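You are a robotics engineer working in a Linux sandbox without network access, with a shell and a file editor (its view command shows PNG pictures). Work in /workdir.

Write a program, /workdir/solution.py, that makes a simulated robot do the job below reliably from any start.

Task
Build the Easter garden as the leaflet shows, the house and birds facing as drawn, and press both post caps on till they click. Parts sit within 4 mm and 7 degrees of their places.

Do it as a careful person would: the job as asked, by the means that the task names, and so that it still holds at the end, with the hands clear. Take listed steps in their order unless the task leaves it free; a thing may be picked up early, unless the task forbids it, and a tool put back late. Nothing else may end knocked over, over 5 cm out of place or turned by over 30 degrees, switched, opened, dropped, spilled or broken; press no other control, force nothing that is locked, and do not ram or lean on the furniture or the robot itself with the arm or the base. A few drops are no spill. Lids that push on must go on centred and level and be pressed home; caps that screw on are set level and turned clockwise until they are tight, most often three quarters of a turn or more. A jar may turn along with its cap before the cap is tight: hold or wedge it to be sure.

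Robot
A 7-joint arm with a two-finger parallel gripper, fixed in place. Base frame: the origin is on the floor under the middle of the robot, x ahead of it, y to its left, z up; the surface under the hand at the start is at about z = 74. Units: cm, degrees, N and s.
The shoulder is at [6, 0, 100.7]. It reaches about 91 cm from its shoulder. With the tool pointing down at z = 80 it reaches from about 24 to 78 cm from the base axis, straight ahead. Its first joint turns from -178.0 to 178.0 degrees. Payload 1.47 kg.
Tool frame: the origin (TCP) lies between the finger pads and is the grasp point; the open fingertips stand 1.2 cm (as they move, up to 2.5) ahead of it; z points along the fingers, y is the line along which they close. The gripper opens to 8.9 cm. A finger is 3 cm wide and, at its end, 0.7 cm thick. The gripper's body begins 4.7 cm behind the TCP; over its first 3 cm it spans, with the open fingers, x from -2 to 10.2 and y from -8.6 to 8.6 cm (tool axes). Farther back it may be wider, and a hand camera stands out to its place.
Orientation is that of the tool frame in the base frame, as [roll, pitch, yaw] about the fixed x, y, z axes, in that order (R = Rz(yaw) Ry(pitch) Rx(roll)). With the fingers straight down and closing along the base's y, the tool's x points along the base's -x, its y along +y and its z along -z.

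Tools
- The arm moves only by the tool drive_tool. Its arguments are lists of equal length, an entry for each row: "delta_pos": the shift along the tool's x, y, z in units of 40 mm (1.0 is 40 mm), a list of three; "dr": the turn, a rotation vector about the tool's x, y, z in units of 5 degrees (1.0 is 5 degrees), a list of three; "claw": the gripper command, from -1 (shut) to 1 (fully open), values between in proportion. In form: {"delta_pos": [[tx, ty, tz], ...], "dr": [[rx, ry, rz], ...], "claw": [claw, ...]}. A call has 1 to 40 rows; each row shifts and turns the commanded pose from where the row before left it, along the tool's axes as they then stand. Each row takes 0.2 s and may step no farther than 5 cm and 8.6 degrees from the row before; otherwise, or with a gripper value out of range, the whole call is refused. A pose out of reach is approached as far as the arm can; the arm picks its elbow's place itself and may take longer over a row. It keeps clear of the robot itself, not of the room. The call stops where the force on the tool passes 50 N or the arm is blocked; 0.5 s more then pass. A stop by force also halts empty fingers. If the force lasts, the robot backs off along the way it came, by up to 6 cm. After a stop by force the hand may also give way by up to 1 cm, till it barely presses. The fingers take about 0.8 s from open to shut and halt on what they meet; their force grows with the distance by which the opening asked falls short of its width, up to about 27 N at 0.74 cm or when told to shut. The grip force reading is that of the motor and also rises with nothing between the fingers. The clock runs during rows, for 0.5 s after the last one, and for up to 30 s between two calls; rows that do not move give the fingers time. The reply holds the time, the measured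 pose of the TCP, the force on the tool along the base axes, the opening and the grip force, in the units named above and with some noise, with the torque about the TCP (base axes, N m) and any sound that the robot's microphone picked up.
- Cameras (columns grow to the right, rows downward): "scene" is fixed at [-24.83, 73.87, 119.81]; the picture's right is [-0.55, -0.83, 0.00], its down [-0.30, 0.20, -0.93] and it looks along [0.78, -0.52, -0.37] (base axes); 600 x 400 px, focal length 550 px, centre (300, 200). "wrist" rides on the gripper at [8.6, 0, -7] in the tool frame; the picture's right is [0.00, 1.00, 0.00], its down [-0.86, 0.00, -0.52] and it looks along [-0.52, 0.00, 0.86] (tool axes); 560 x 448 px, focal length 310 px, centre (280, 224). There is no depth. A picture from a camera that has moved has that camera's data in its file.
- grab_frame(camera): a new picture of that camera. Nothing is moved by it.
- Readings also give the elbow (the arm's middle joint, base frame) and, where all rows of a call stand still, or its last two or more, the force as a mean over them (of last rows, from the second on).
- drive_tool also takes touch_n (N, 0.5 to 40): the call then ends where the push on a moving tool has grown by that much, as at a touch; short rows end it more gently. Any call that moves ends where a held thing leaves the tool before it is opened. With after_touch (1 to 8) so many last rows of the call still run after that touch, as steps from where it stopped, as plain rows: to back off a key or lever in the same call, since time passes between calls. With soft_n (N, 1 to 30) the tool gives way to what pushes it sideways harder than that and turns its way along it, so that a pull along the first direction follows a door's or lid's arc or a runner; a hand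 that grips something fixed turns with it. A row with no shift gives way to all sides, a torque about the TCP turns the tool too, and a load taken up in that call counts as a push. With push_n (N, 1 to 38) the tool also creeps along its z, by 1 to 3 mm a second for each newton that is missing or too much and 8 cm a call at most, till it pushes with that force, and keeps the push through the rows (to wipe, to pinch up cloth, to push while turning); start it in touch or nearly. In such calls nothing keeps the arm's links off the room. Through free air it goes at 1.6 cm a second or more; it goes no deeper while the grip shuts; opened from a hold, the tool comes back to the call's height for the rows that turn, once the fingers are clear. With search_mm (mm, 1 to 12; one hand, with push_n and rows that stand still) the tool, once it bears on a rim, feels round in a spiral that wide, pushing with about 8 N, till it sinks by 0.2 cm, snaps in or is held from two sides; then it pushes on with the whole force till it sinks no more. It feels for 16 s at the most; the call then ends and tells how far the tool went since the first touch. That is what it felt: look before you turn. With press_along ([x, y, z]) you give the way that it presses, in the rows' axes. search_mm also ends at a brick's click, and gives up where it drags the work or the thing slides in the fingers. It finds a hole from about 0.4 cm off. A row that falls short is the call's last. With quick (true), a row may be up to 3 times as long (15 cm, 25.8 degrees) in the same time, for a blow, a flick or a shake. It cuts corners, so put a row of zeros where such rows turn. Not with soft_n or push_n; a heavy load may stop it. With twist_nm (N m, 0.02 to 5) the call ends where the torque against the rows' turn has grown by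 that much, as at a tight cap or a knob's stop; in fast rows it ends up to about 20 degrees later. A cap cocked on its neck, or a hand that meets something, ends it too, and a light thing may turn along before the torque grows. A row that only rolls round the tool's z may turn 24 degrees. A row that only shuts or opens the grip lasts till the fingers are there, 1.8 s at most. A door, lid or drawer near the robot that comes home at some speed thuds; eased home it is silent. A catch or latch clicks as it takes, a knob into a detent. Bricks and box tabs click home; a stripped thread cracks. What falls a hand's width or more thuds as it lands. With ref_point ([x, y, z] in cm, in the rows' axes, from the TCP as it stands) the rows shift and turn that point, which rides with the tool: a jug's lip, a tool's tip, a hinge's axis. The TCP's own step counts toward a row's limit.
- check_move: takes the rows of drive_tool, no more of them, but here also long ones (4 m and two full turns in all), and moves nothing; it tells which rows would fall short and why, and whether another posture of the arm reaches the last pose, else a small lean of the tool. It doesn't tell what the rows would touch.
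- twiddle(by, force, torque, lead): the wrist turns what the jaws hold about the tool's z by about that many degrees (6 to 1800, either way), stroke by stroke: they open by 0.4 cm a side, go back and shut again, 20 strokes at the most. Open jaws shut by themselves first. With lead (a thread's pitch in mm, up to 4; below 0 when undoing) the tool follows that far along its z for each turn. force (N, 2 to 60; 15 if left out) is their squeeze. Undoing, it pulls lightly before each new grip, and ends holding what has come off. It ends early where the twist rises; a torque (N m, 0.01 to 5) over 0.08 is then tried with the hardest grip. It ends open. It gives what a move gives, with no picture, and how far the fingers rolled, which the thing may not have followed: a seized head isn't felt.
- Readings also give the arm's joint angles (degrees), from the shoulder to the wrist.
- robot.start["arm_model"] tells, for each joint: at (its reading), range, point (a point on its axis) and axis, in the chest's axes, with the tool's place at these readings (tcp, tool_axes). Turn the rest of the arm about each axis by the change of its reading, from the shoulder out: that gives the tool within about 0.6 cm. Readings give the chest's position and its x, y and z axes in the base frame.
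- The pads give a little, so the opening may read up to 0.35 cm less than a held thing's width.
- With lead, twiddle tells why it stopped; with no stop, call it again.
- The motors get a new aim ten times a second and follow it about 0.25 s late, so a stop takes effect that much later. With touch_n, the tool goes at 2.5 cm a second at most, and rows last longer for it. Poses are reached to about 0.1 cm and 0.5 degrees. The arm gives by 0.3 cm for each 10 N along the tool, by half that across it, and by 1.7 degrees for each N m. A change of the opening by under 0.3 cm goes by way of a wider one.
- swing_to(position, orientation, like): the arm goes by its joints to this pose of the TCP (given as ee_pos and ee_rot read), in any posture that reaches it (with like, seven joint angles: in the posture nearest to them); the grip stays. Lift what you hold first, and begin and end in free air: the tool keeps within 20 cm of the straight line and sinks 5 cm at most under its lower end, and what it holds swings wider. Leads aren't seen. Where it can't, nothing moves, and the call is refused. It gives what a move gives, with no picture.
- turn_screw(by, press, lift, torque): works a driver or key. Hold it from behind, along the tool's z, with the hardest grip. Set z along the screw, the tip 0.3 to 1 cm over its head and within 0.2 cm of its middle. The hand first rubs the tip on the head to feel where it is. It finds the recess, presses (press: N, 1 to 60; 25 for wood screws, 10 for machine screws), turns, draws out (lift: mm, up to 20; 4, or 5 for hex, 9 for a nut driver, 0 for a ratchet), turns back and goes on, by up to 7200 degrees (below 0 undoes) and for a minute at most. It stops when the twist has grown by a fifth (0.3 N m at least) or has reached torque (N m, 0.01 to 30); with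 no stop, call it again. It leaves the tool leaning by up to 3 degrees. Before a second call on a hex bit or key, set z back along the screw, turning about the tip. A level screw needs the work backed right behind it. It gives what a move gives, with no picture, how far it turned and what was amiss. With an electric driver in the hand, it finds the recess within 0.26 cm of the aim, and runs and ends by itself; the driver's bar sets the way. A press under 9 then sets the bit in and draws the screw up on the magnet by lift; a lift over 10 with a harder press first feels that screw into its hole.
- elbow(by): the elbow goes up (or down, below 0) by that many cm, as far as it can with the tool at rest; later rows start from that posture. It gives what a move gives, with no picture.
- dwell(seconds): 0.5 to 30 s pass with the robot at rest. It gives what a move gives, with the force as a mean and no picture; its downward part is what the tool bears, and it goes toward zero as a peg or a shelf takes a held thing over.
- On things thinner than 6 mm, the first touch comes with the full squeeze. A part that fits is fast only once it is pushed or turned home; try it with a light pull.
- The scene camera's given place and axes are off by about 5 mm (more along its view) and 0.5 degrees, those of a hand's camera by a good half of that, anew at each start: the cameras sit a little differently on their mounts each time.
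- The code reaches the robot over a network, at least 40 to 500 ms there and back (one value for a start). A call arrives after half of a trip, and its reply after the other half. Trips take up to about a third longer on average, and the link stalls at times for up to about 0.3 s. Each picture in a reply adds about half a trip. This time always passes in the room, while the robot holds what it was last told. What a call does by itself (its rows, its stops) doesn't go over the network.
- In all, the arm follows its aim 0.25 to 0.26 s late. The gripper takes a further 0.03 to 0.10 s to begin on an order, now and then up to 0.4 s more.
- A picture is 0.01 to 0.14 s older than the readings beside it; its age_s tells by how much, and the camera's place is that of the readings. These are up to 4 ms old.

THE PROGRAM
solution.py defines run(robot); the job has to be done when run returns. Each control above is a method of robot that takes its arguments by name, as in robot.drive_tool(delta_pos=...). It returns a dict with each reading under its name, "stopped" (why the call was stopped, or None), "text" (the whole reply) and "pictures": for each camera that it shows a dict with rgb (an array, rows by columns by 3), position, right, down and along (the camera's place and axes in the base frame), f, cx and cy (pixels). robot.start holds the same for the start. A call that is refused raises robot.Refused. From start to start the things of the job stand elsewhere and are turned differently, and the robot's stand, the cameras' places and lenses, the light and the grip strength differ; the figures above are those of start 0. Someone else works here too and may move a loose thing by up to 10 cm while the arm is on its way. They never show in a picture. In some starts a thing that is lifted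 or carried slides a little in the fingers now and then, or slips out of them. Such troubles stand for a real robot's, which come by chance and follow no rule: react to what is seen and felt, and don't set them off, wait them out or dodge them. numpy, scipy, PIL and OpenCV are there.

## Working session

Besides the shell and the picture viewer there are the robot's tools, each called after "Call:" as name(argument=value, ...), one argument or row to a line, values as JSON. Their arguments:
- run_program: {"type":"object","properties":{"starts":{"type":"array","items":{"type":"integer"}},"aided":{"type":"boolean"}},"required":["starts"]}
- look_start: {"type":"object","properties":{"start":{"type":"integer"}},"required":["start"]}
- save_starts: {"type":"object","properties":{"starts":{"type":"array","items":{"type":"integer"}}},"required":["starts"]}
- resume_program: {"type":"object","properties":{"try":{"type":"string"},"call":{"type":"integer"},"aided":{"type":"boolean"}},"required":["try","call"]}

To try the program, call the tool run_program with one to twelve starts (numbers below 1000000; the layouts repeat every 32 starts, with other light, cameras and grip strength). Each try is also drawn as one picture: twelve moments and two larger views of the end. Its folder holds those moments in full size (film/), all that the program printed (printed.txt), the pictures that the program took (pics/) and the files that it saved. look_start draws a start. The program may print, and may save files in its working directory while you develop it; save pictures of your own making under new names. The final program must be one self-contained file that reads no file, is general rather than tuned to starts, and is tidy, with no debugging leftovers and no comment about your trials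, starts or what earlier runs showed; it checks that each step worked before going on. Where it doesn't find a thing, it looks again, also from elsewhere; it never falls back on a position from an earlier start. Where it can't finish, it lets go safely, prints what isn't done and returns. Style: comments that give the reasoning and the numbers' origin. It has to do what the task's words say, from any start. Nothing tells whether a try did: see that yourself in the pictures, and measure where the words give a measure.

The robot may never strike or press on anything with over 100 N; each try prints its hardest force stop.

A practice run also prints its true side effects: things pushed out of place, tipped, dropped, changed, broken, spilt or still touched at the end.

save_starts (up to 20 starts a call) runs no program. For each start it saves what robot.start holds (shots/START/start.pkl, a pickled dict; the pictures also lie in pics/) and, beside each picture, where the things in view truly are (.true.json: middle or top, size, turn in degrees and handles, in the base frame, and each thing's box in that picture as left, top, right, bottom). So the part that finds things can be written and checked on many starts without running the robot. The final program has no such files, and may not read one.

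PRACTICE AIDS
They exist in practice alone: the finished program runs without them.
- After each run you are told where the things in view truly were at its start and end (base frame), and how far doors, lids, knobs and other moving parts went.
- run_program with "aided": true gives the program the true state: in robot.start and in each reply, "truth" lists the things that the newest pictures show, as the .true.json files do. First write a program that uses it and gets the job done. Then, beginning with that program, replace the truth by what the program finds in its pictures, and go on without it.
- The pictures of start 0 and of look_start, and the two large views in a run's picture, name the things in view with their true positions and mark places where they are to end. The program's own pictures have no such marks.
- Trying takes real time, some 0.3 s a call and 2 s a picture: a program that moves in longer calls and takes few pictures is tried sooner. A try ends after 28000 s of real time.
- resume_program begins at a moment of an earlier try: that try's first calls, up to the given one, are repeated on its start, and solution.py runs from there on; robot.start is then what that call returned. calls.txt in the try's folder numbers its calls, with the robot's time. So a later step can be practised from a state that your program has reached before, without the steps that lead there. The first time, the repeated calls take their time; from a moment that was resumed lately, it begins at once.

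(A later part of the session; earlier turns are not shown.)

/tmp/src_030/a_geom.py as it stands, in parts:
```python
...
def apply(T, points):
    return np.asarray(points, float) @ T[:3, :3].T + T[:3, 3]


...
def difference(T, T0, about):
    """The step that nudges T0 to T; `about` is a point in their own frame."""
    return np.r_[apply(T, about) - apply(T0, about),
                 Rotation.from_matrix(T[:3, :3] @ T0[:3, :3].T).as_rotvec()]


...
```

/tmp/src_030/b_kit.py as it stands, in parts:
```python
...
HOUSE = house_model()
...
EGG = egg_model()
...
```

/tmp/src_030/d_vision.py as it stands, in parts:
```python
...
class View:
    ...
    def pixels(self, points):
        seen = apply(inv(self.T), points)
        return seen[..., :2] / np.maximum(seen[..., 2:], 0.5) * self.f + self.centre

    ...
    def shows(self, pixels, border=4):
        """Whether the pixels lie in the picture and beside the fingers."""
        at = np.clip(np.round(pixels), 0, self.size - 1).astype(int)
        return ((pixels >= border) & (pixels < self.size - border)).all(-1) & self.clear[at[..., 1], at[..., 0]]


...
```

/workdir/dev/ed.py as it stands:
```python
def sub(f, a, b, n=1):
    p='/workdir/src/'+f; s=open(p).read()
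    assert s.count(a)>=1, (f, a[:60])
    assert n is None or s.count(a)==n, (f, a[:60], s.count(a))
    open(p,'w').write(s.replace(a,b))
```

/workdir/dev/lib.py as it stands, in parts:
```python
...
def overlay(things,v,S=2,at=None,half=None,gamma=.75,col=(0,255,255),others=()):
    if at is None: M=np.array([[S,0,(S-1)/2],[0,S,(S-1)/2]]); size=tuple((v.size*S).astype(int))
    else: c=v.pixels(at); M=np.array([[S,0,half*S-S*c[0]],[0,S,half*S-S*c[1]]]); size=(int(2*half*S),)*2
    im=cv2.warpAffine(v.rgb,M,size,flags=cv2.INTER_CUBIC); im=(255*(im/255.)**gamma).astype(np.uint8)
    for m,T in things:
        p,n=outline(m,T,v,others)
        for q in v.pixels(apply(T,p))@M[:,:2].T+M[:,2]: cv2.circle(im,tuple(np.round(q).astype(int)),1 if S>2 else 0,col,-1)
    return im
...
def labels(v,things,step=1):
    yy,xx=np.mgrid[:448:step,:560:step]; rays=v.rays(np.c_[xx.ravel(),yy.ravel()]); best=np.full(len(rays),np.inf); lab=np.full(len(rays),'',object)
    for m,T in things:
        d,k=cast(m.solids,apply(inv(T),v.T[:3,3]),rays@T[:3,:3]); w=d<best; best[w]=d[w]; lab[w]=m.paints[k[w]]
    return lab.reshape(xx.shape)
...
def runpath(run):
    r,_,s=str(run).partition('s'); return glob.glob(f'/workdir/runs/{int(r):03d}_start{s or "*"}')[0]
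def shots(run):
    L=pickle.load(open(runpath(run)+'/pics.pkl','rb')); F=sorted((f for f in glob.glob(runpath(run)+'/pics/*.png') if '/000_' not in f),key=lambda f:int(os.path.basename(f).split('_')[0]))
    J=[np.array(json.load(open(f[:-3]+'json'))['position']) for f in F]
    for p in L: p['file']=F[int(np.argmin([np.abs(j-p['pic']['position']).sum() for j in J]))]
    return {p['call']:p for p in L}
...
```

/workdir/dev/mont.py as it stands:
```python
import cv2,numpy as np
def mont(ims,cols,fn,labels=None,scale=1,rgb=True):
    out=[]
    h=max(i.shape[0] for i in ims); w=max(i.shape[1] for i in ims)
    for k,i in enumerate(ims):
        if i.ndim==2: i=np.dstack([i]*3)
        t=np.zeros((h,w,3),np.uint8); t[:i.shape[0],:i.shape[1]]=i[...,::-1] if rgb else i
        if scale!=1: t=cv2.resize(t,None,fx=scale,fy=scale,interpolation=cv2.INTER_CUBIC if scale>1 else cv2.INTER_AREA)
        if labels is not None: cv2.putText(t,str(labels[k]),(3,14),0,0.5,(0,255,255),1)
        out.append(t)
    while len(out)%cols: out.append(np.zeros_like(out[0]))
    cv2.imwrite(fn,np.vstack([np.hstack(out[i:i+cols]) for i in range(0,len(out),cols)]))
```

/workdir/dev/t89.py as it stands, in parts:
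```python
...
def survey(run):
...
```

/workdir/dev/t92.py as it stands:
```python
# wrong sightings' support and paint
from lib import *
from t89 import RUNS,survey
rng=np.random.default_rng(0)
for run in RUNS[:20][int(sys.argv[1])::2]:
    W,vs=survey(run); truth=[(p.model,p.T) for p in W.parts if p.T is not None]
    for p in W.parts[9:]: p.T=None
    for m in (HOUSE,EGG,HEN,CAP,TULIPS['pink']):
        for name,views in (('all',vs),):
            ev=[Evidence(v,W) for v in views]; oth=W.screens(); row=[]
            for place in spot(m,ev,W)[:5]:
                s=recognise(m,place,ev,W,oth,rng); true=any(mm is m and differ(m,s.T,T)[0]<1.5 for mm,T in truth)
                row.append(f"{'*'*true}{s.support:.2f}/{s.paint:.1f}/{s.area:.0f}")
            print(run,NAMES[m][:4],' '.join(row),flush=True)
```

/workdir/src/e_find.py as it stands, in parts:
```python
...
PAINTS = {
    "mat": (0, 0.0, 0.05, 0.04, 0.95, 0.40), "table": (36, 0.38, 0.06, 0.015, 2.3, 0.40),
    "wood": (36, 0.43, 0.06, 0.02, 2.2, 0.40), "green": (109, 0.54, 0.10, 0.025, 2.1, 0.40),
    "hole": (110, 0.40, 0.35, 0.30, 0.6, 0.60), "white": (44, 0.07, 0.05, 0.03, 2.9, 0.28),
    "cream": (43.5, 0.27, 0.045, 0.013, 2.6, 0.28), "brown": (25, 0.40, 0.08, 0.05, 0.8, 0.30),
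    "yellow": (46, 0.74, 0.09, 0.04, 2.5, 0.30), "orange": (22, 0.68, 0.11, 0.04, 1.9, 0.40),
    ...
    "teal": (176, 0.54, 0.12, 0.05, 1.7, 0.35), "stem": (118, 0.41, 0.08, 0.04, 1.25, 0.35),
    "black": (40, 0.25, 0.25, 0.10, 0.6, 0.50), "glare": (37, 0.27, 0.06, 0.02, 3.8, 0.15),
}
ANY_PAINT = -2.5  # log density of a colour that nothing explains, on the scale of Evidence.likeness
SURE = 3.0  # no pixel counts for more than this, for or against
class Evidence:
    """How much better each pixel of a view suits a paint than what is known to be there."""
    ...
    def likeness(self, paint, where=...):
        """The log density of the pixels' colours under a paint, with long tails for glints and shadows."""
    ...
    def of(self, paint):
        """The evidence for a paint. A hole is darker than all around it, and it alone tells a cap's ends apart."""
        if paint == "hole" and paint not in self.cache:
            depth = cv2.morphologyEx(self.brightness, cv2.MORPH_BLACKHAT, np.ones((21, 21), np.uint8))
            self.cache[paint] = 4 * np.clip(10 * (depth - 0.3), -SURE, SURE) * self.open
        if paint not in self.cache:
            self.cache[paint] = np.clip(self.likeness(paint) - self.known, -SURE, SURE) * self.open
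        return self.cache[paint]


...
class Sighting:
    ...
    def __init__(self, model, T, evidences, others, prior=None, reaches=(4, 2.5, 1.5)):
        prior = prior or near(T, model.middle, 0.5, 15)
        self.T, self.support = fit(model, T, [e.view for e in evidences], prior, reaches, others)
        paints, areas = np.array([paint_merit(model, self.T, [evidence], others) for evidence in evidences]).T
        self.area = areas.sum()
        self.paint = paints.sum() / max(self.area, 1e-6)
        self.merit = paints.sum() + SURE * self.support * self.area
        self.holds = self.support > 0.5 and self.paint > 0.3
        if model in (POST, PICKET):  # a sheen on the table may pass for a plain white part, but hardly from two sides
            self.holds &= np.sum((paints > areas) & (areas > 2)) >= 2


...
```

```bash
cd /workdir/dev; cat > t93.py <<'E'
from lib import *
from t89 import survey
ims=[];lab=[]
for run in '30s41 30s35 17s9 20s3 30s40'.split():
    W,vs=survey(run); h=[t for t in W.parts if t.model is HOUSE][0]; T=h.T; n=0
    for v in vs[::-1]:
        c=v.pixels(apply(T,HOUSE.core.middle))
        if not v.shows(c,25) or n==4: continue
        n+=1; e=Evidence(v,W,[h]); L=labels(v,[(HOUSE,T)]); m=cv2.erode(np.uint8(L=='cream'),np.ones((3,3)))>0
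        ring=(cv2.dilate(np.uint8(L!=''),np.ones((41,41)))>0)&~(cv2.dilate(np.uint8(L!=''),np.ones((9,9)))>0)&v.clear
        txt=''
        for w in (m,ring):
            a,b=e.chroma[0][w],e.chroma[1][w]; q=(15,50,85)
            txt+=f" | hue {np.percentile(np.degrees(np.arctan2(b,a)),q).round()} sat {np.percentile(np.hypot(a,b),q).round(2)} lev {np.percentile(np.exp(e.brightness[w]),q).round(1)}"
        print(run,txt)
        im=overlay([],v,2.5,apply(T,HOUSE.core.middle),55); ev=np.uint8(np.clip(128+42*e.of('cream'),0,255)); M=np.array([[2.5,0,137-2.5*c[0]],[0,2.5,137-2.5*c[1]]])
        ims+=[im,np.dstack([cv2.warpAffine(ev,M,(275,275))]*3)]; lab+=[run,'']
mont(ims,8,'../v/a.png',lab)
E
OMP_NUM_THREADS=1 python3 -W ignore t93.py
```

```text
30s41  | hue [37. 40. 42.] sat [0.19 0.28 0.48] lev [1.4 2.9 3.4] | hue [32. 33. 35.] sat [0.22 0.28 0.44] lev [2.  2.4 3. ]
30s41  | hue [42. 43. 43.] sat [0.31 0.32 0.33] lev [3.  3.  3.1] | hue [34. 35. 36.] sat [0.44 0.47 0.49] lev [1.7 2.2 2.4]
30s41  | hue [42. 43. 44.] sat [0.32 0.33 0.34] lev [2.9 3.  3. ] | hue [34. 35. 36.] sat [0.44 0.47 0.5 ] lev [1.8 2.2 2.4]
30s41  | hue [37. 40. 42.] sat [0.31 0.42 0.46] lev [0.8 1.2 2.1] | hue [20. 34. 42.] sat [0.1  0.31 0.43] lev [1.5 1.9 2.4]
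30s35  | hue [39. 42. 43.] sat [0.28 0.31 0.41] lev [1.9 2.6 2.9] | hue [34. 35. 36.] sat [0.39 0.42 0.45] lev [1.8 2.2 2.4]
30s35  | hue [39. 41. 43.] sat [0.28 0.3  0.41] lev [2.  2.8 3.1] | hue [34. 35. 36.] sat [0.37 0.4  0.44] lev [2.  2.3 2.6]
30s35  | hue [40. 42. 44.] sat [0.29 0.3  0.33] lev [2.3 2.9 3. ] | hue [34. 35. 36.] sat [0.39 0.42 0.45] lev [1.9 2.2 2.6]
30s35  | hue [41. 42. 44.] sat [0.29 0.31 0.33] lev [2.3 2.6 2.8] | hue [34. 35. 36.] sat [0.42 0.45 0.48] lev [1.7 1.9 2.2]
17s9  | hue [29. 44. 45.] sat [0.24 0.24 0.31] lev [0.9 2.9 3. ] | hue [35. 36. 37.] sat [0.36 0.4  0.43] lev [1.7 2.1 2.3]
17s9  | hue [29. 44. 45.] sat [0.24 0.25 0.29] lev [0.9 2.9 2.9] | hue [35. 37. 38.] sat [0.36 0.39 0.43] lev [1.9 2.2 2.4]
17s9  | hue [37. 41. 44.] sat [0.25 0.34 0.36] lev [1.5 2.1 2.4] | hue [35. 37. 47.] sat [0.03 0.34 0.38] lev [1.1 1.9 2.3]
20s3  | hue [41. 42. 43.] sat [0.29 0.29 0.3 ] lev [2.7 2.9 3. ] | hue [34. 35. 36.] sat [0.41 0.43 0.47] lev [1.5 2.2 2.4]
20s3  | hue [39. 42. 43.] sat [0.29 0.3  0.4 ] lev [2.  2.8 2.9] | hue [34. 35. 36.] sat [0.41 0.44 0.47] lev [1.6 2.3 2.4]
20s3  | hue [41. 42. 43.] sat [0.29 0.3  0.32] lev [2.6 2.8 3. ] | hue [34. 35. 36.] sat [0.41 0.44 0.47] lev [1.7 2.2 2.4]
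30s40  | hue [40. 42. 44.] sat [0.19 0.35 0.36] lev [2.1 2.4 3.4] | hue [20. 35. 37.] sat [0.05 0.28 0.35] lev [0.8 2.4 2.7]
30s40  | hue [39. 42. 44.] sat [0.24 0.26 0.39] lev [1.7 3.  3.2] | hue [ 7. 34. 37.] sat [0.02 0.26 0.35] lev [0.8 1.2 2.8]
30s40  | hue [42. 43. 44.] sat [0.28 0.29 0.3 ] lev [2.8 3.1 3.2] | hue [-15.  34.  42.] sat [0.02 0.06 0.45] lev [0.8 1.1 2.2]
30s40  | hue [40. 42. 44.] sat [0.27 0.3  0.37] lev [1.9 2.3 2.7] | hue [-67.  35.  66.] sat [0.02 0.28 0.43] lev [0.8 1.8 2.3]
```

View /workdir/v/a.png

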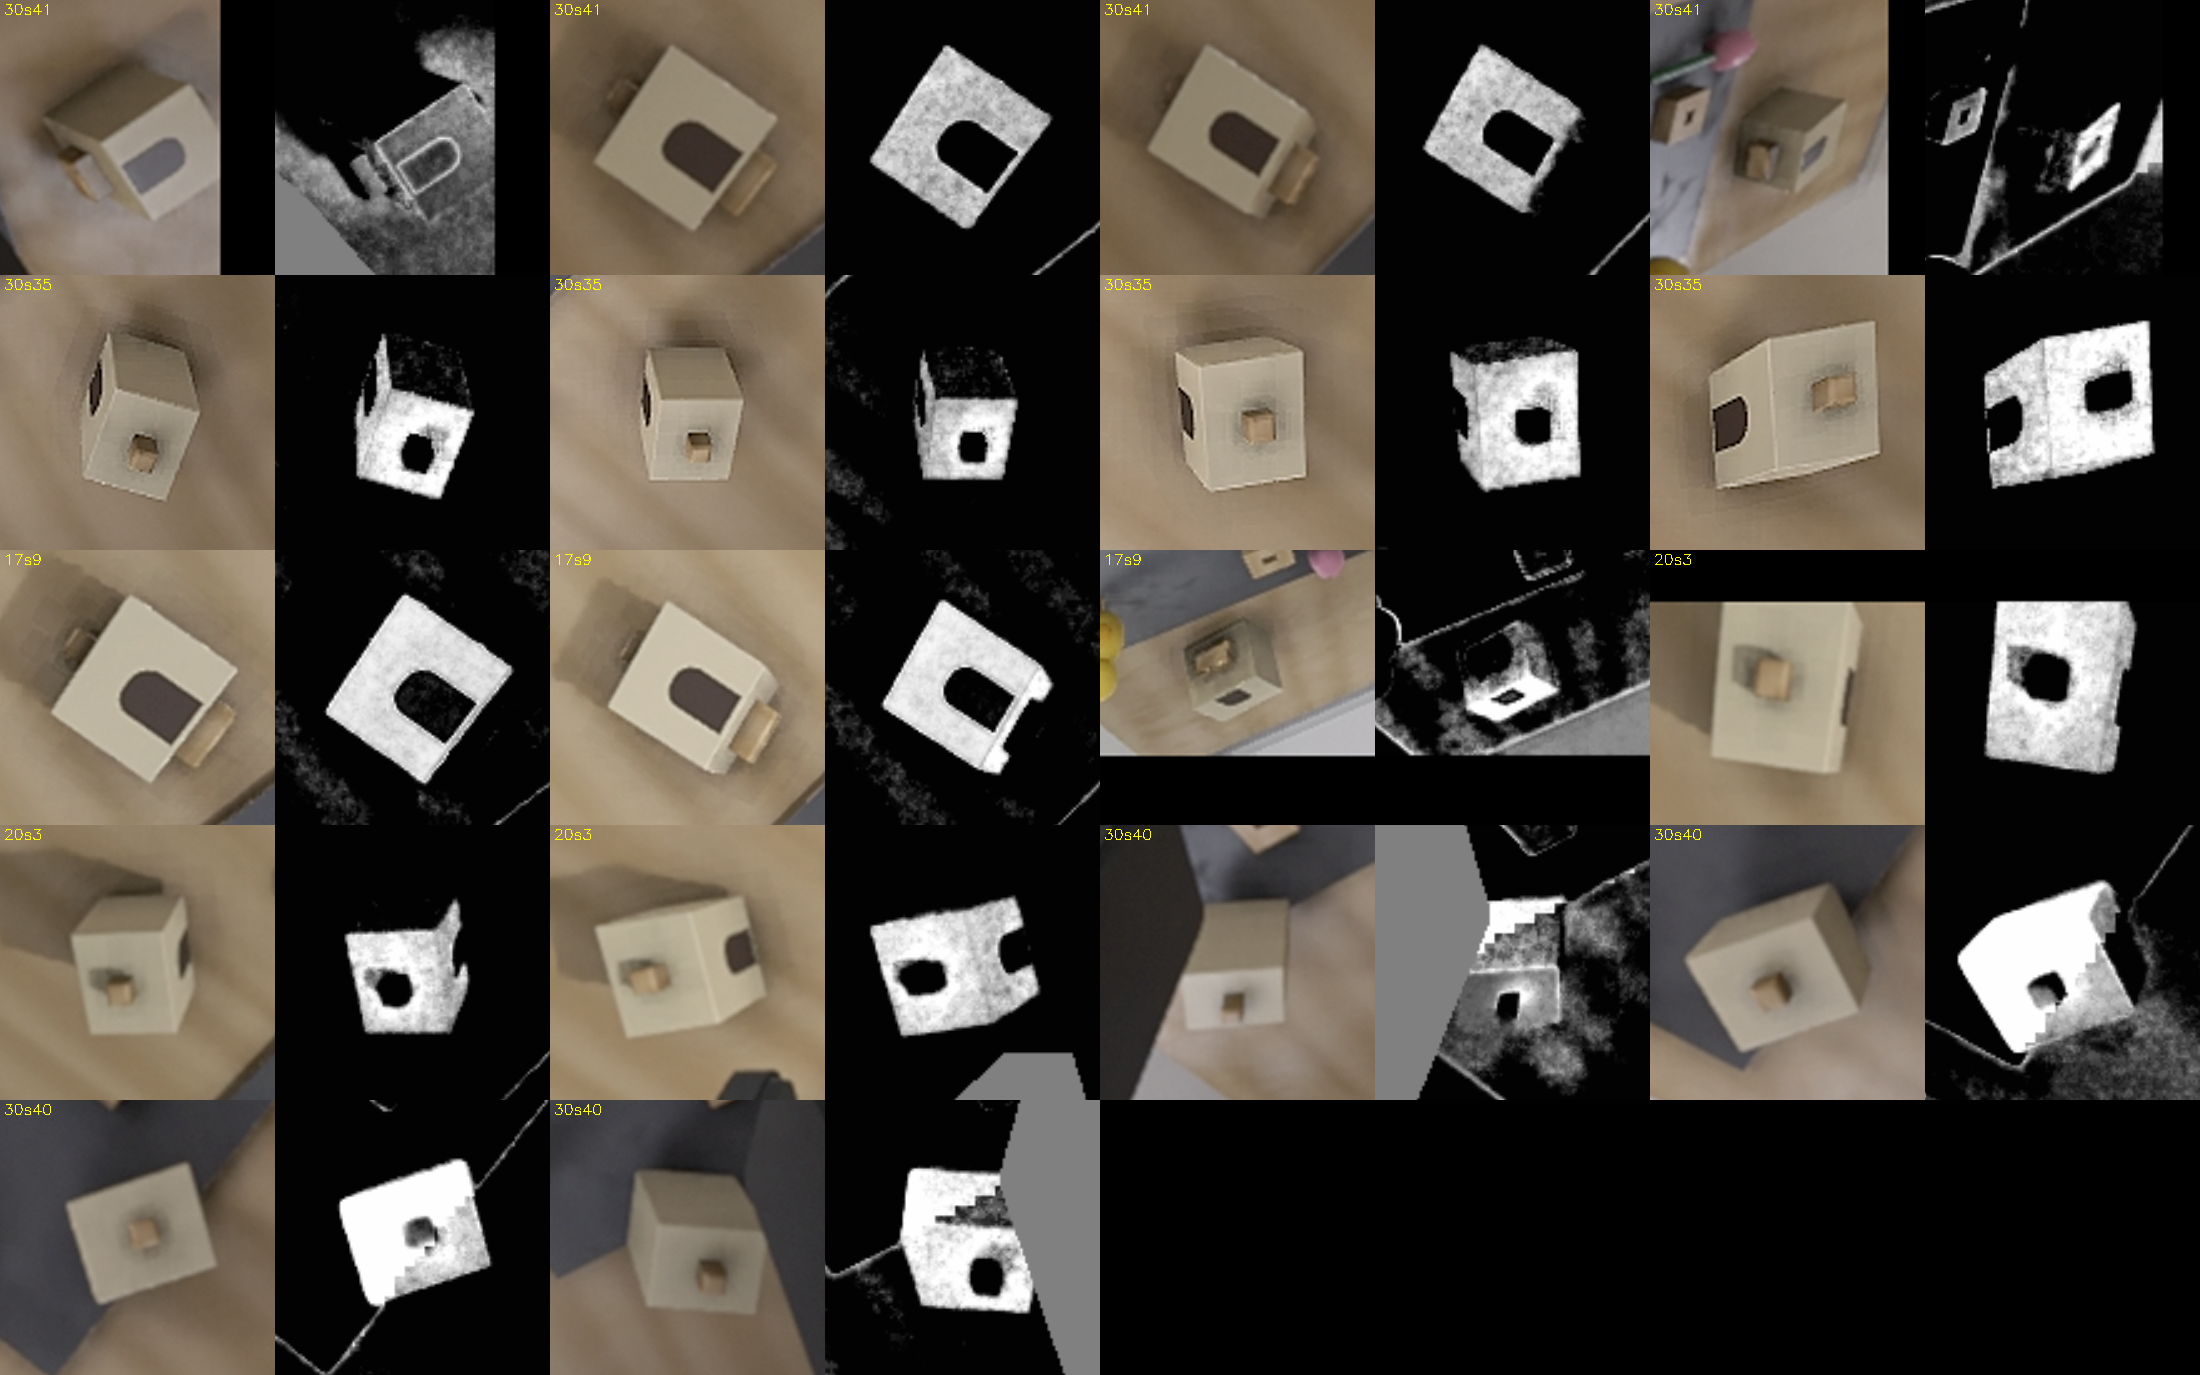

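```bash
cd /workdir/dev; PYTHONPATH=. python3 - <<'E'
from ed import sub
sub('e_find.py','''    "black": (40, 0.25, 0.25, 0.10, 0.6, 0.50), "glare": (37, 0.27, 0.06, 0.02, 3.8, 0.15),
''','''    "black": (40, 0.25, 0.25, 0.10, 0.6, 0.50), "glare": (37, 0.27, 0.06, 0.02, 3.8, 0.15),
    "shaded cream": (40, 0.40, 0.05, 0.012, 1.7, 0.40),  # lit only by the table beside it
''')
sub('e_find.py','''            self.cache[paint] = np.clip(self.likeness(paint) - self.known, -SURE, SURE) * self.open
''','''            likeness = np.max([self.likeness(p) for p in PAINTS if p.endswith(paint)], axis=0)
            self.cache[paint] = np.clip(likeness - self.known, -SURE, SURE) * self.open
''')
sub('e_find.py','''        self.holds = self.support > 0.5 and self.paint > 0.3
''','''        self.holds = self.support > 0.5 and self.paint > 0.3
        if model in (HOUSE, EGG):  # their paints tell little (much like wood, finely striped), but their edges do
            self.holds |= self.support > 0.65 and self.paint > -0.8 and self.area > 10
''')
E
sed -i 's/for m in (HOUSE,EGG,HEN,CAP,TULIPS\[.pink.\]):/for m in (HOUSE,):/; s/RUNS\[:20\]/RUNS/' t92.py; ./both.sh /tmp/o1 t92.py; sort /tmp/o1
```

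```text
16s7 hous *0.94/2.9/216 *0.94/2.9/216
17s6 hous *0.89/2.3/162
17s9 hous *0.75/1.4/127 0.10/0.6/61 0.01/0.8/59 0.04/0.8/54
18s0 hous *0.93/2.7/245 0.29/0.1/45 0.28/0.2/39
18s4 hous *0.50/1.1/147
19s1 hous *0.93/2.4/386 *0.81/2.0/387
19s2 hous *0.95/2.6/321 *0.54/2.0/333 0.21/-1.1/149
20s13 hous *0.81/2.2/426 *0.95/2.4/425 0.21/1.2/67 0.08/1.0/125
20s14 hous *0.93/2.4/350 *0.95/2.4/350 0.27/-0.4/185
20s3 hous *0.89/1.6/139 *0.89/1.5/139 0.24/-1.1/282
20s5 hous *0.76/2.7/290
21s10 hous *0.88/2.7/244
21s11 hous *0.96/2.8/283 *0.60/2.4/273
21s12 hous *0.80/2.8/335 0.18/-0.2/67 0.23/0.3/169
21s15 hous *0.57/1.8/138
21s16 hous *0.99/1.4/171 *0.62/1.2/181 0.27/-0.5/90 0.13/1.8/97
21s8 hous *0.80/2.2/208 0.18/0.7/45 0.10/0.8/49
25s17 hous *0.98/2.8/265 0.31/-0.7/130
25s18 hous *0.49/2.0/246 0.24/-0.2/101 0.19/0.0/164 0.17/0.8/139 0.35/-0.4/201
25s19 hous *0.88/1.5/197
25s20 hous *0.68/2.7/317
25s21 hous *0.96/1.8/231
25s22 hous *0.95/2.4/221 0.35/-1.3/52 0.27/0.5/130 0.13/-0.7/58 0.10/0.8/127
30s32 hous *0.96/2.7/170
30s34 hous *0.95/2.8/272 *0.95/2.7/272
30s35 hous *0.88/1.4/318 *0.87/1.3/320
30s37 hous *0.86/2.6/227
30s40 hous *0.69/1.8/229 *0.69/1.8/229
30s41 hous 0.25/-0.8/323 *0.38/0.6/217
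30s42 hous *0.84/2.7/211 0.30/0.8/92 0.10/1.7/167 0.25/0.6/146 *0.86/2.7/211
30s43 hous *0.89/2.3/270 *0.87/2.3/270
```

```bash
cd /workdir/dev; awk '/==== 2 picket move 0/,/==== 3 picket/' ../runs/030_start41/log.txt | cut -c1-260; cat t74.py; OMP_NUM_THREADS=1 python3 -W ignore -c "
from lib import *
P=shots('30s41'); print([k for k in P if 133<k<200])"
```

```text
[ 133   268] work_on ==== 2 picket move 0
[ 133   270]   plan -> to plate [-8.57 20.78  0.81] tilt 0 yaw -0 cost 0.0 risk 0.0 w 0.50 open 1.3 lean 0/0 cam [-1. -0. -0.] [-1.  0. -0.] tcp [-0.    0.    5.27]
[ 138   275]     last_look -> [-0.02  0.01 -0.02]
[ 142   280]   pick -> gap 0.46 of 0.5 off [0.08 0.   0.01]
[ 148   287]     track -> plate True [-0.01 -0.11] 0.06
[ 148   287]   regard -> True foot moved [-0.04  0.03 -0.02] turn(tool) [-0.1 -0.2  0.3] spin -0.3
[ 150   291]     . 4 F [0.4, -0.6, 0.5] gap 0.27 foot [0.08 0.03 4.39] -0.2 | row 7: TOUCH | 
[ 152   294]     regard -> True foot moved [ 0.23 -0.05  0.16] turn(tool) [ 0.2  0.9 -0.2] spin 0.2
[ 153   298]     . 3.5 F [-0.1, 0.1, 0.7] gap 0.27 foot [-0.27 -0.05  4.24] -0.0 | row 6: TOUCH | 
[ 154   301]       . 3.5 F [-0.5, 1.1, -0.2] gap 0.27 foot [-0.18 -0.04  4.23] -0.0 | row 6: TOUCH | 
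[ 154   301]     sink -> aim [-0.27 -0.05] -0.0 hover [-0.27 -0.05  4.24] end [-0.18 -0.04  4.23] -0.0 F [-0.5  1.1 -0.2]
[ 154   301]     SETBACK in insert it meets something on its way down
[ 154   301]   SETBACK in work_on it meets something on its way down
[ 154   301] recover holding
[ 158   307]   . F [0.5, -0.5, 4.1] gap 0.27 foot [ -7.5  -16.5    3.45] -89.8 |  | 
[ 159   309]   . 6 F [-0.6, -1.7, 2.5] gap 0.27 foot [ -7.46 -16.59   3.44] -89.8 | row 1: TOUCH | 
[ 161   312]   . 6 F [0.2, -0.3, 1.2] gap 0.28 foot [ -8.53 -19.45   3.35] -89.7 | row 1: TOUCH | 
[ 162   314]   . 3 F [0.6, -0.1, 2.0] gap 0.28 foot [ -8.52 -19.47   3.36] -89.8 | row 2: TOUCH | 
[ 166   318] work_on ==== 2 picket move 1
[ 173   325]   identify -> picket [-19.46  -0.03   0.49] tilt 90 yaw 149 sup 0.94 paint 2.8 area 47.7 merit 269.8
[ 179   333]   identify -> picket [-19.45  -0.05   0.5 ] tilt 90 yaw -31 sup 0.91 paint 2.6 area 39.4 merit 211.9
[ 179   334]   plan -> NONE
[ 179   338]   plan_aside -> ROUGH to mat [-13.59   3.89   1.03] tilt 90 yaw -61 cost 0.8 risk 0.8 w 7.80 open 8.6 lean 0/0 cam [-0.9  0.5 -0. ] [-0.5  0.9 -0. ] tcp [-1.22  0.94  3.9 ]
[ 182   342]     last_look -> [ 0.   -0.01  0.  ]
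[ 186   346]   pick -> gap 7.81 of 7.8000078201293945 off [ 0.04  0.   -0.02]
[ 190   352]   . 2 F [-0.7, 0.1, 0.7] gap 7.81 foot [ -5.01 -16.76  -0.32] -60.9 | row 15: TOUCH | 
[ 194   355] work_on ==== 2 picket move 2
[ 201   361]   identify -> picket [-16.99   2.09   0.25] tilt 90 yaw -61 sup 0.79 paint 2.6 area 38.8 merit 194.1
[ 201   369]   plan -> to plate [-8.52 20.69  0.83] tilt 0 yaw 180 cost 14.0 risk 11.9 w 1.80 open 2.6 lean 38/52 cam [-0.7 -0.4 -0.6] [0.  0.6 0.8] tcp [0.   2.79 6.01]
[ 204   373]     last_look -> [-0.01 -0.    0.  ]
[ 208   378]   pick -> gap 1.79 of 1.8 off [0.09 0.   0.01]
[ 214   383]   regard -> True foot moved [0.2  0.   0.13] turn(tool) [0.  1.7 0.1] spin -0.1
[ 217   387]     regard -> True foot moved [-0.02 -0.01 -0.01] turn(tool) [ 0.  -0.   0.1] spin -0.1
[ 220   398]       . 10.0 F [-0.1, -1.4, 6.1] gap 1.79 foot [-0.01 -0.08  0.06] 0.1 |  | 
[ 220   398]     sink -> aim [ 0. -0.] -0.0 hover [-0.07 -0.13  1.6 ] end [-0.01 -0.08  0.06] 0.1 F [-0.1 -1.4  6.1]
[ 225   402]   standing -> picket 0.08 n1 [-0.01 -0.04  0.08] turn 0.7
[ 225   402] work_on ==== 3 picket move 0
from lib import *
# run, calls, zoom: overlay of everything known, around the hand or whole
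run=sys.argv[1]; P=shots(run); ims=[];lab=[]; S=float(sys.argv[3]); cols=int(sys.argv[4])
for k in eval(sys.argv[2]):
    if k not in P: k=min(P,key=lambda c:abs(c-k))
    v,W,part,p=shot(run,k,P)
    th=W.shapes(W.mat,W.leaflet) if W else []
    if part is not None: th.append((part.model,p['T']@p['held']))
    if S>1.5: ims.append(overlay(th,v,S,apply(p['T'],eval(sys.argv[5]) if len(sys.argv)>5 else (0,0,5)),200/S,gamma=.8))
    else: ims.append(overlay(th,v,S,gamma=.8))
    lab.append(str(k))
mont(ims,cols,'../v/a.png',lab)
[138, 148, 152, 169, 171, 173, 175, 177, 179, 182, 197, 199]
```

```bash
cd /workdir/dev; OMP_NUM_THREADS=1 python3 -W ignore t74.py 30s41 "[138,148,152,169]" 1.2 4
```

```text
(no output)
```

View /workdir/v/a.png

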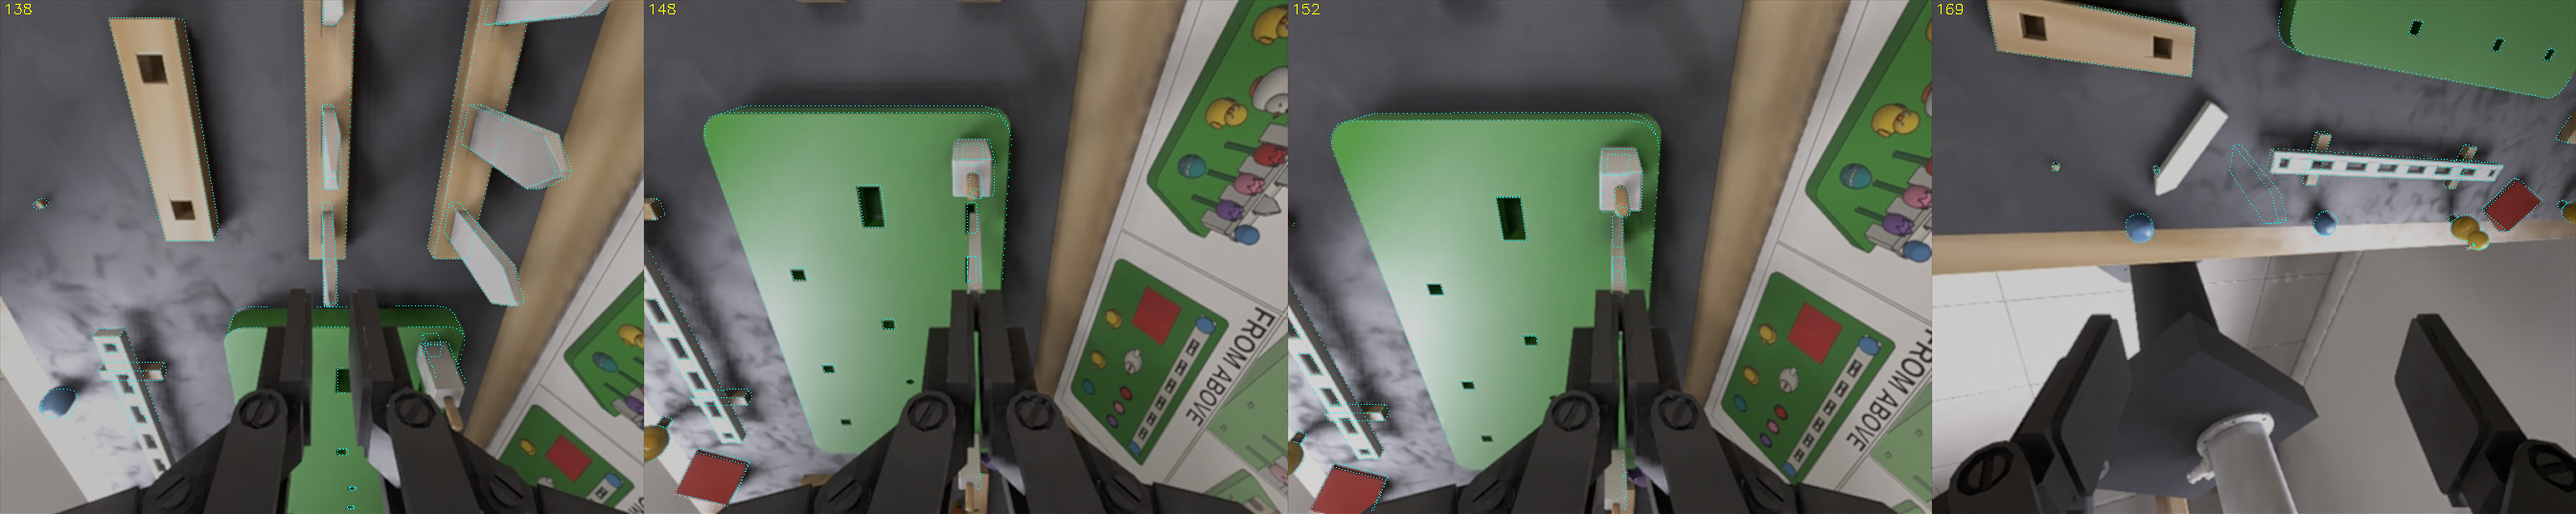

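```bash
cd /workdir/dev; python3 -W ignore sumlog.py 30s42 | cut -c1-200 | grep -vE "^[0-9]+/[0-9]+s [0-9]+ [a-z ]+#0 \[plate c[0-9.]+ w[0-9.]+ l[0-9/]+\]rr\.{1,3}$"; grep -n "SETBACK in last_look" ../runs/030_start42/log.txt | cut -c1-60
```

```text
## 30s42

24/93s 0 post#0 [plate c0.1 w1.60 l0/0]rr.^.
79/186s 2 picket#0 [plate c0.0 w0.50 l0/0] R(-0.09,-0.14,-0.04;-0,s0)r.^
106/227s 3 picket#0 [plate c0.0 w0.50 l0/0] R(-0.05,-0.15,-0.03;-0,s-0)r.
128/268s 4 picket#0 [plate c0.0 w0.50 l0/0] R(-0.05,-0.14,-0.04;-0,s0)r..
157/319s 5 picket#0 [plate c0.0 w0.50 l0/0] R(-0.03,-0.14,-0.02;-0,s0)r.
183/356s 6 picket#0 [plate c0.0 w0.50 l0/0] R(-0.01,-0.14,-0.01;0,s0)r.^
210/397s 7 picket#0 [plate c0.0 w0.50 l0/0] R(-0.02,-0.14,-0.02;-0,s0)r.. inspect all
270/501s 9 cap#0 [mat c22.8 w2.02 l6/13] R(0.06,-0.13,0.17;-3,s-0)
297/632s 9 cap#1 [plate c8.6 w2.02 l6/85] !!last_look it isn't where it was
307/708s 9 cap#2 [plate c2.1 w2.02 l10/8]rr........r........r......^ <382:thud> standing -> cap None n1 [0. 0. 0.] standing -> cap None n2 [ 0. -0.   !!work_on it doesn't stand in its place
390/849s 9 cap#3 [plate c12.3 w2.02 l62/30] !!last_look it isn't where it was
408/977s 9 cap#4 [mat c16.0 w2.02 l2/3] !!last_look it isn't where it was
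422/1050s 9 cap#5 [mat c15.1 w2.02 l6/3] !!last_look it isn't where it was
435/1161s 9 cap#6 [plate c11.9 w2.02 l10/82] R(0.05,-0.15,0.07;0,s0)r........r........r........ !!insert it didn't go in recover holdingr
527/1388s 9 cap#7 [plate c8.7 w2.02 l6/81] !!last_look it isn't where it was
537/1460s 9 cap#8 [plate c11.6 w2.02 l6/83] R(-0.13,-0.15,-0.14;-0,s0)r.^.
574/1575s 10 cap#0 [R mat c5.5 w2.00 l1/1] !!last_look it isn't where it was
584/1639s 10 cap#1 [plate c8.0 w2.02 l58/28] R(-0.01,-0.14,-0.01;0,s-0)r..
617/1688s 11 house#0 [plate c0.0 w4.80 l0/0] R(0.04,-0.13,0.04;-0,s0)r. hs:True^
660/1757s 12 roof#0 [plate c0.3 w4.80 l0/0] R(-0.05,-0.13,0.72;1,s1) replan nowr.
691/1799s 13 red tulip#0 [mat c12.6 w2.15 l2/9]r
718/1893s 13 red tulip#1 [plate c7.0 w2.15 l50/33] R(0.02,-0.13,-0.03;0,s-0)r.
749/1930s 14 pink tulip#0 [R mat c2.0 w2.72 l15/15] <765:left the tool> !!pick it slipped out of the fingers
765/1979s 14 pink tulip#1 search pink tulip [R mat c1.9 w2.78 l25/25] !!last_look it isn't where it was
784/2036s 14 pink tulip#2 [none] [R mat c1.5 w2.74 l17/17]
806/2067s 14 pink tulip#3 [plate c3.3 w2.15 l54/29] R(-0.25,0.13,-0.07;-1,s-0)r.
837/2102s 15 purple tulip#0 [plate c5.6 w2.15 l30/52]r R(0.04,0.01,-0.14;1,s-0).
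867/2138s 16 hen#0 [plate c2.6 w2.60 l10/11] !!last_look it isn't where it was
880/2152s 16 hen#1 [plate c2.5 w2.60 l10/10] R(-0.04,-0.10,0.14;-0,s-0)r. hs:True^
923/2204s 17 chick#0 [plate c2.7 w2.90 l10/10] !!pick the fingers didn't get it
943/2224s 17 chick#1 [R mat c1.2 w2.83 l14/14] !!last_look it isn't where it was
960/2266s 17 chick#2 [R mat c6.0 w5.41 l9/9]
982/2307s 17 chick#3 [holders c16.1 w2.90 l66/32] !!last_look it isn't where it was
992/2334s 17 chick#4 [holders c15.5 w2.90 l66/32] R(0.00,-0.16,0.02;-1,s-3)r. hs:True^
1028/2394s 17 chick#5 [plate c3.0 w2.90 l20/20]rr.
1099/2478s 19 egg#0 [plate c1.6 w2.60 l20/20] !!last_look it isn't where it was
1108/2490s 19 egg#1 [plate c1.1 w2.60 l20/22] R(-0.14,-0.24,0.05;-1,s34) replan nowr R(0.10,0.06,-0.02;2,s9). inspect all
end 2553s
144:[ 307   708]       SETBACK in last_look it isn't where i
213:[ 408   977]       SETBACK in last_look it isn't where i
219:[ 422  1050]       SETBACK in last_look it isn't where i
225:[ 435  1161]       SETBACK in last_look it isn't where i
295:[ 537  1460]       SETBACK in last_look it isn't where i
317:[ 584  1639]       SETBACK in last_look it isn't where i
393:[ 784  2036]       SETBACK in last_look it isn't where i
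428:[ 880  2152]       SETBACK in last_look it isn't where i
462:[ 960  2266]       SETBACK in last_look it isn't where i
475:[ 992  2334]       SETBACK in last_look it isn't where i
523:[1108  2490]       SETBACK in last_look it isn't where i
```

```bash
cd /workdir/dev; cat t76.py; cat > t94.py <<'E'
from lib import *
for run in '30s32 30s34 30s35 30s37 30s40 30s41 30s42 30s43'.split():
    P=shots(run); ages=[p['pic'].get('age_s') for p in P.values() if p['cam']=='wrist']; ks=sorted(P)
    L=[l.split() for l in open(runpath(run)+'/calls.txt') if l[0].isdigit()]; t=np.array([float(l[1]) for l in L]); g=[i for i,l in enumerate(L) if l[3]=='grab_frame' and i]
    m=P[ks[-1]]['mount']
    print(run,'age',np.percentile(ages,(0,50,100)).round(2),'trip',np.percentile([t[i]-t[i-1] for i in g],(10,50)).round(2),'mount',m[:3,3].round(2),np.degrees(difference(m,np.eye(4),np.zeros(3))[3:]).round(2),'f',P[ks[-1]]['pic']['f'])
E
OMP_NUM_THREADS=1 python3 -W ignore t94.py; head -12 ../runs/030_start42/log.txt | cut -c1-200;  head -30 ../runs/030_start42/calls.txt
```

```text
from t75 import *
runs=sorted(glob.glob('/workdir/runs/0*/pics.pkl'))[int(sys.argv[1])::2]
for r in runs:
    d=os.path.basename(os.path.dirname(r)); run=f"{int(d[:3])}s{d.split('start')[1]}"
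    try:
        vs,rest,m=calviews(run)
        if len(vs)<4: continue
    except Exception as e: continue
    t=time.time(); plate=plate_in(vs[0])
    if plate is None: print(run,'no plate',[v.call for v in vs]); continue
    W=World(plate,[vs[0]])
    plate,s=calibrate(plate,vs,W.screens(W.plate)); t=time.time()-t
    W=World(plate,vs); 
    T,hs=fit(HOLDERS,W.kit,rest,near(W.kit,HOLDERS.middle,(.3,.3,.01),(.01,.01,1.5)),(7,4,2.5,1.5),W.screens(W.holders))
    print(run,W.kit[:3,3].round(2),np.round(s,2),show(vs[0].mount),'was',(show(m)-show(vs[0].mount)).round(2),f'hold {hs:.2f}',difference(T,W.kit,HOLDERS.middle)[:2].round(2),f'{t:.1f}s',flush=True)
30s32 age [0.02 0.03 0.05] trip [0.1 0.2] mount [-0.03  0.36  0.24] [-0.13 -0.09 -0.08] f 310.3
30s34 age [0.02 0.04 0.05] trip [0.  0.1] mount [-0.09 -0.01  0.  ] [ 0.12 -0.13 -0.48] f 310.3
30s35 age [0.01 0.03 0.05] trip [0.1 0.2] mount [ 0.02  0.31 -0.01] [-0.03 -0.23  0.26] f 310.3
30s37 age [0.02 0.04 0.05] trip [0.1 0.2] mount [-0.05  0.   -0.6 ] [-0.18 -0.13 -0.35] f 310.3
30s40 age [0.1  0.12 0.14] trip [0.  0.1] mount [ 0.32  0.06 -0.02] [-0.51 -0.04 -0.27] f 310.3
30s41 age [0.01 0.03 0.05] trip [0.1 0.2] mount [-0.36  0.28 -0.08] [0.18 0.25 0.21] f 310.3
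30s42 age [0.08 0.1  0.12] trip [0.1 0.1] mount [-0.29 -0.03  0.46] [-0.12 -0.04  0.42] f 310.3
30s43 age [0.02 0.03 0.05] trip [0.1 0.1] mount [ 0.05  0.1  -0.47] [-0.16  0.35 -0.15] f 310.3
[  24    22]   track -> holders True [-0.08 -0.03] -0.06
[  24    30]   identify -> roof [36.23  9.48  1.41] tilt 0 yaw -89 sup 0.76 paint 2.5 area 251.6 merit 1214.5
[  24    36]   identify -> house [31.98 -0.36  3.38] tilt 0 yaw -101 sup 0.84 paint 2.4 area 210.7 merit 1046.1
[  24    39]   identify -> hen [ 4.69 -5.4   3.14] tilt 0 yaw 90 sup 0.83 paint 1.8 area 80.8 merit 344.7
[  24    46]   identify -> chick [32.02 33.37  2.08] tilt 0 yaw 128 sup 0.98 paint 2.7 area 32.5 merit 183.9
[  24    51]   identify -> chick [38.1  -0.96  2.68] tilt 0 yaw 25 sup 0.88 paint 2.2 area 38.9 merit 188.1
[  24    56]   identify -> egg [25.49 31.86  1.6 ] tilt 0 yaw -117 sup 0.91 paint 1.1 area 41.1 merit 158.1
[  24    63]   identify -> cap [-0.52 -9.05  0.33] tilt 90 yaw 20 sup 0.87 paint 1.8 area 34.1 merit 150.6
[  24    69]   identify -> cap [-26.8  -10.38   0.38] tilt 99 yaw 132 sup 0.90 paint 2.3 area 20.8 merit 103.1
[  24    79]   identify -> red tulip [39.16 17.9   0.37] tilt 90 yaw -57 sup 0.71 paint 1.7 area 69.1 merit 266.5
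[  24    88]   identify -> pink tulip [29.13 18.67  0.74] tilt 82 yaw 116 sup 0.82 paint 2.5 area 66.4 merit 328.3
[  24    93]   identify -> purple tulip [26.65  7.77  0.79] tilt 83 yaw 13 sup 0.82 paint 2.1 area 105.9 merit 489.4
1 0.1 s grab_frame
2 3.7 s swing_to
3 3.8 s grab_frame
4 5.0 s drive_tool
5 6.9 s swing_to
6 7.0 s grab_frame
7 8.7 s swing_to
8 8.8 s grab_frame
9 10.8 s swing_to
10 10.9 s grab_frame
11 14.0 s swing_to
12 14.1 s grab_frame
13 16.2 s swing_to
14 16.4 s grab_frame
15 18.7 s swing_to
16 18.8 s grab_frame
17 20.6 s swing_to
18 20.7 s grab_frame
19 22.4 s swing_to
20 22.5 s grab_frame
21 24.0 s swing_to
22 24.1 s grab_frame
23 26.3 s swing_to
24 26.4 s grab_frame
25 50.6 s drive_tool
26 54.0 s swing_to
27 55.0 s drive_tool
28 55.0 s grab_frame
29 57.2 s drive_tool
30 59.0 s drive_tool
```

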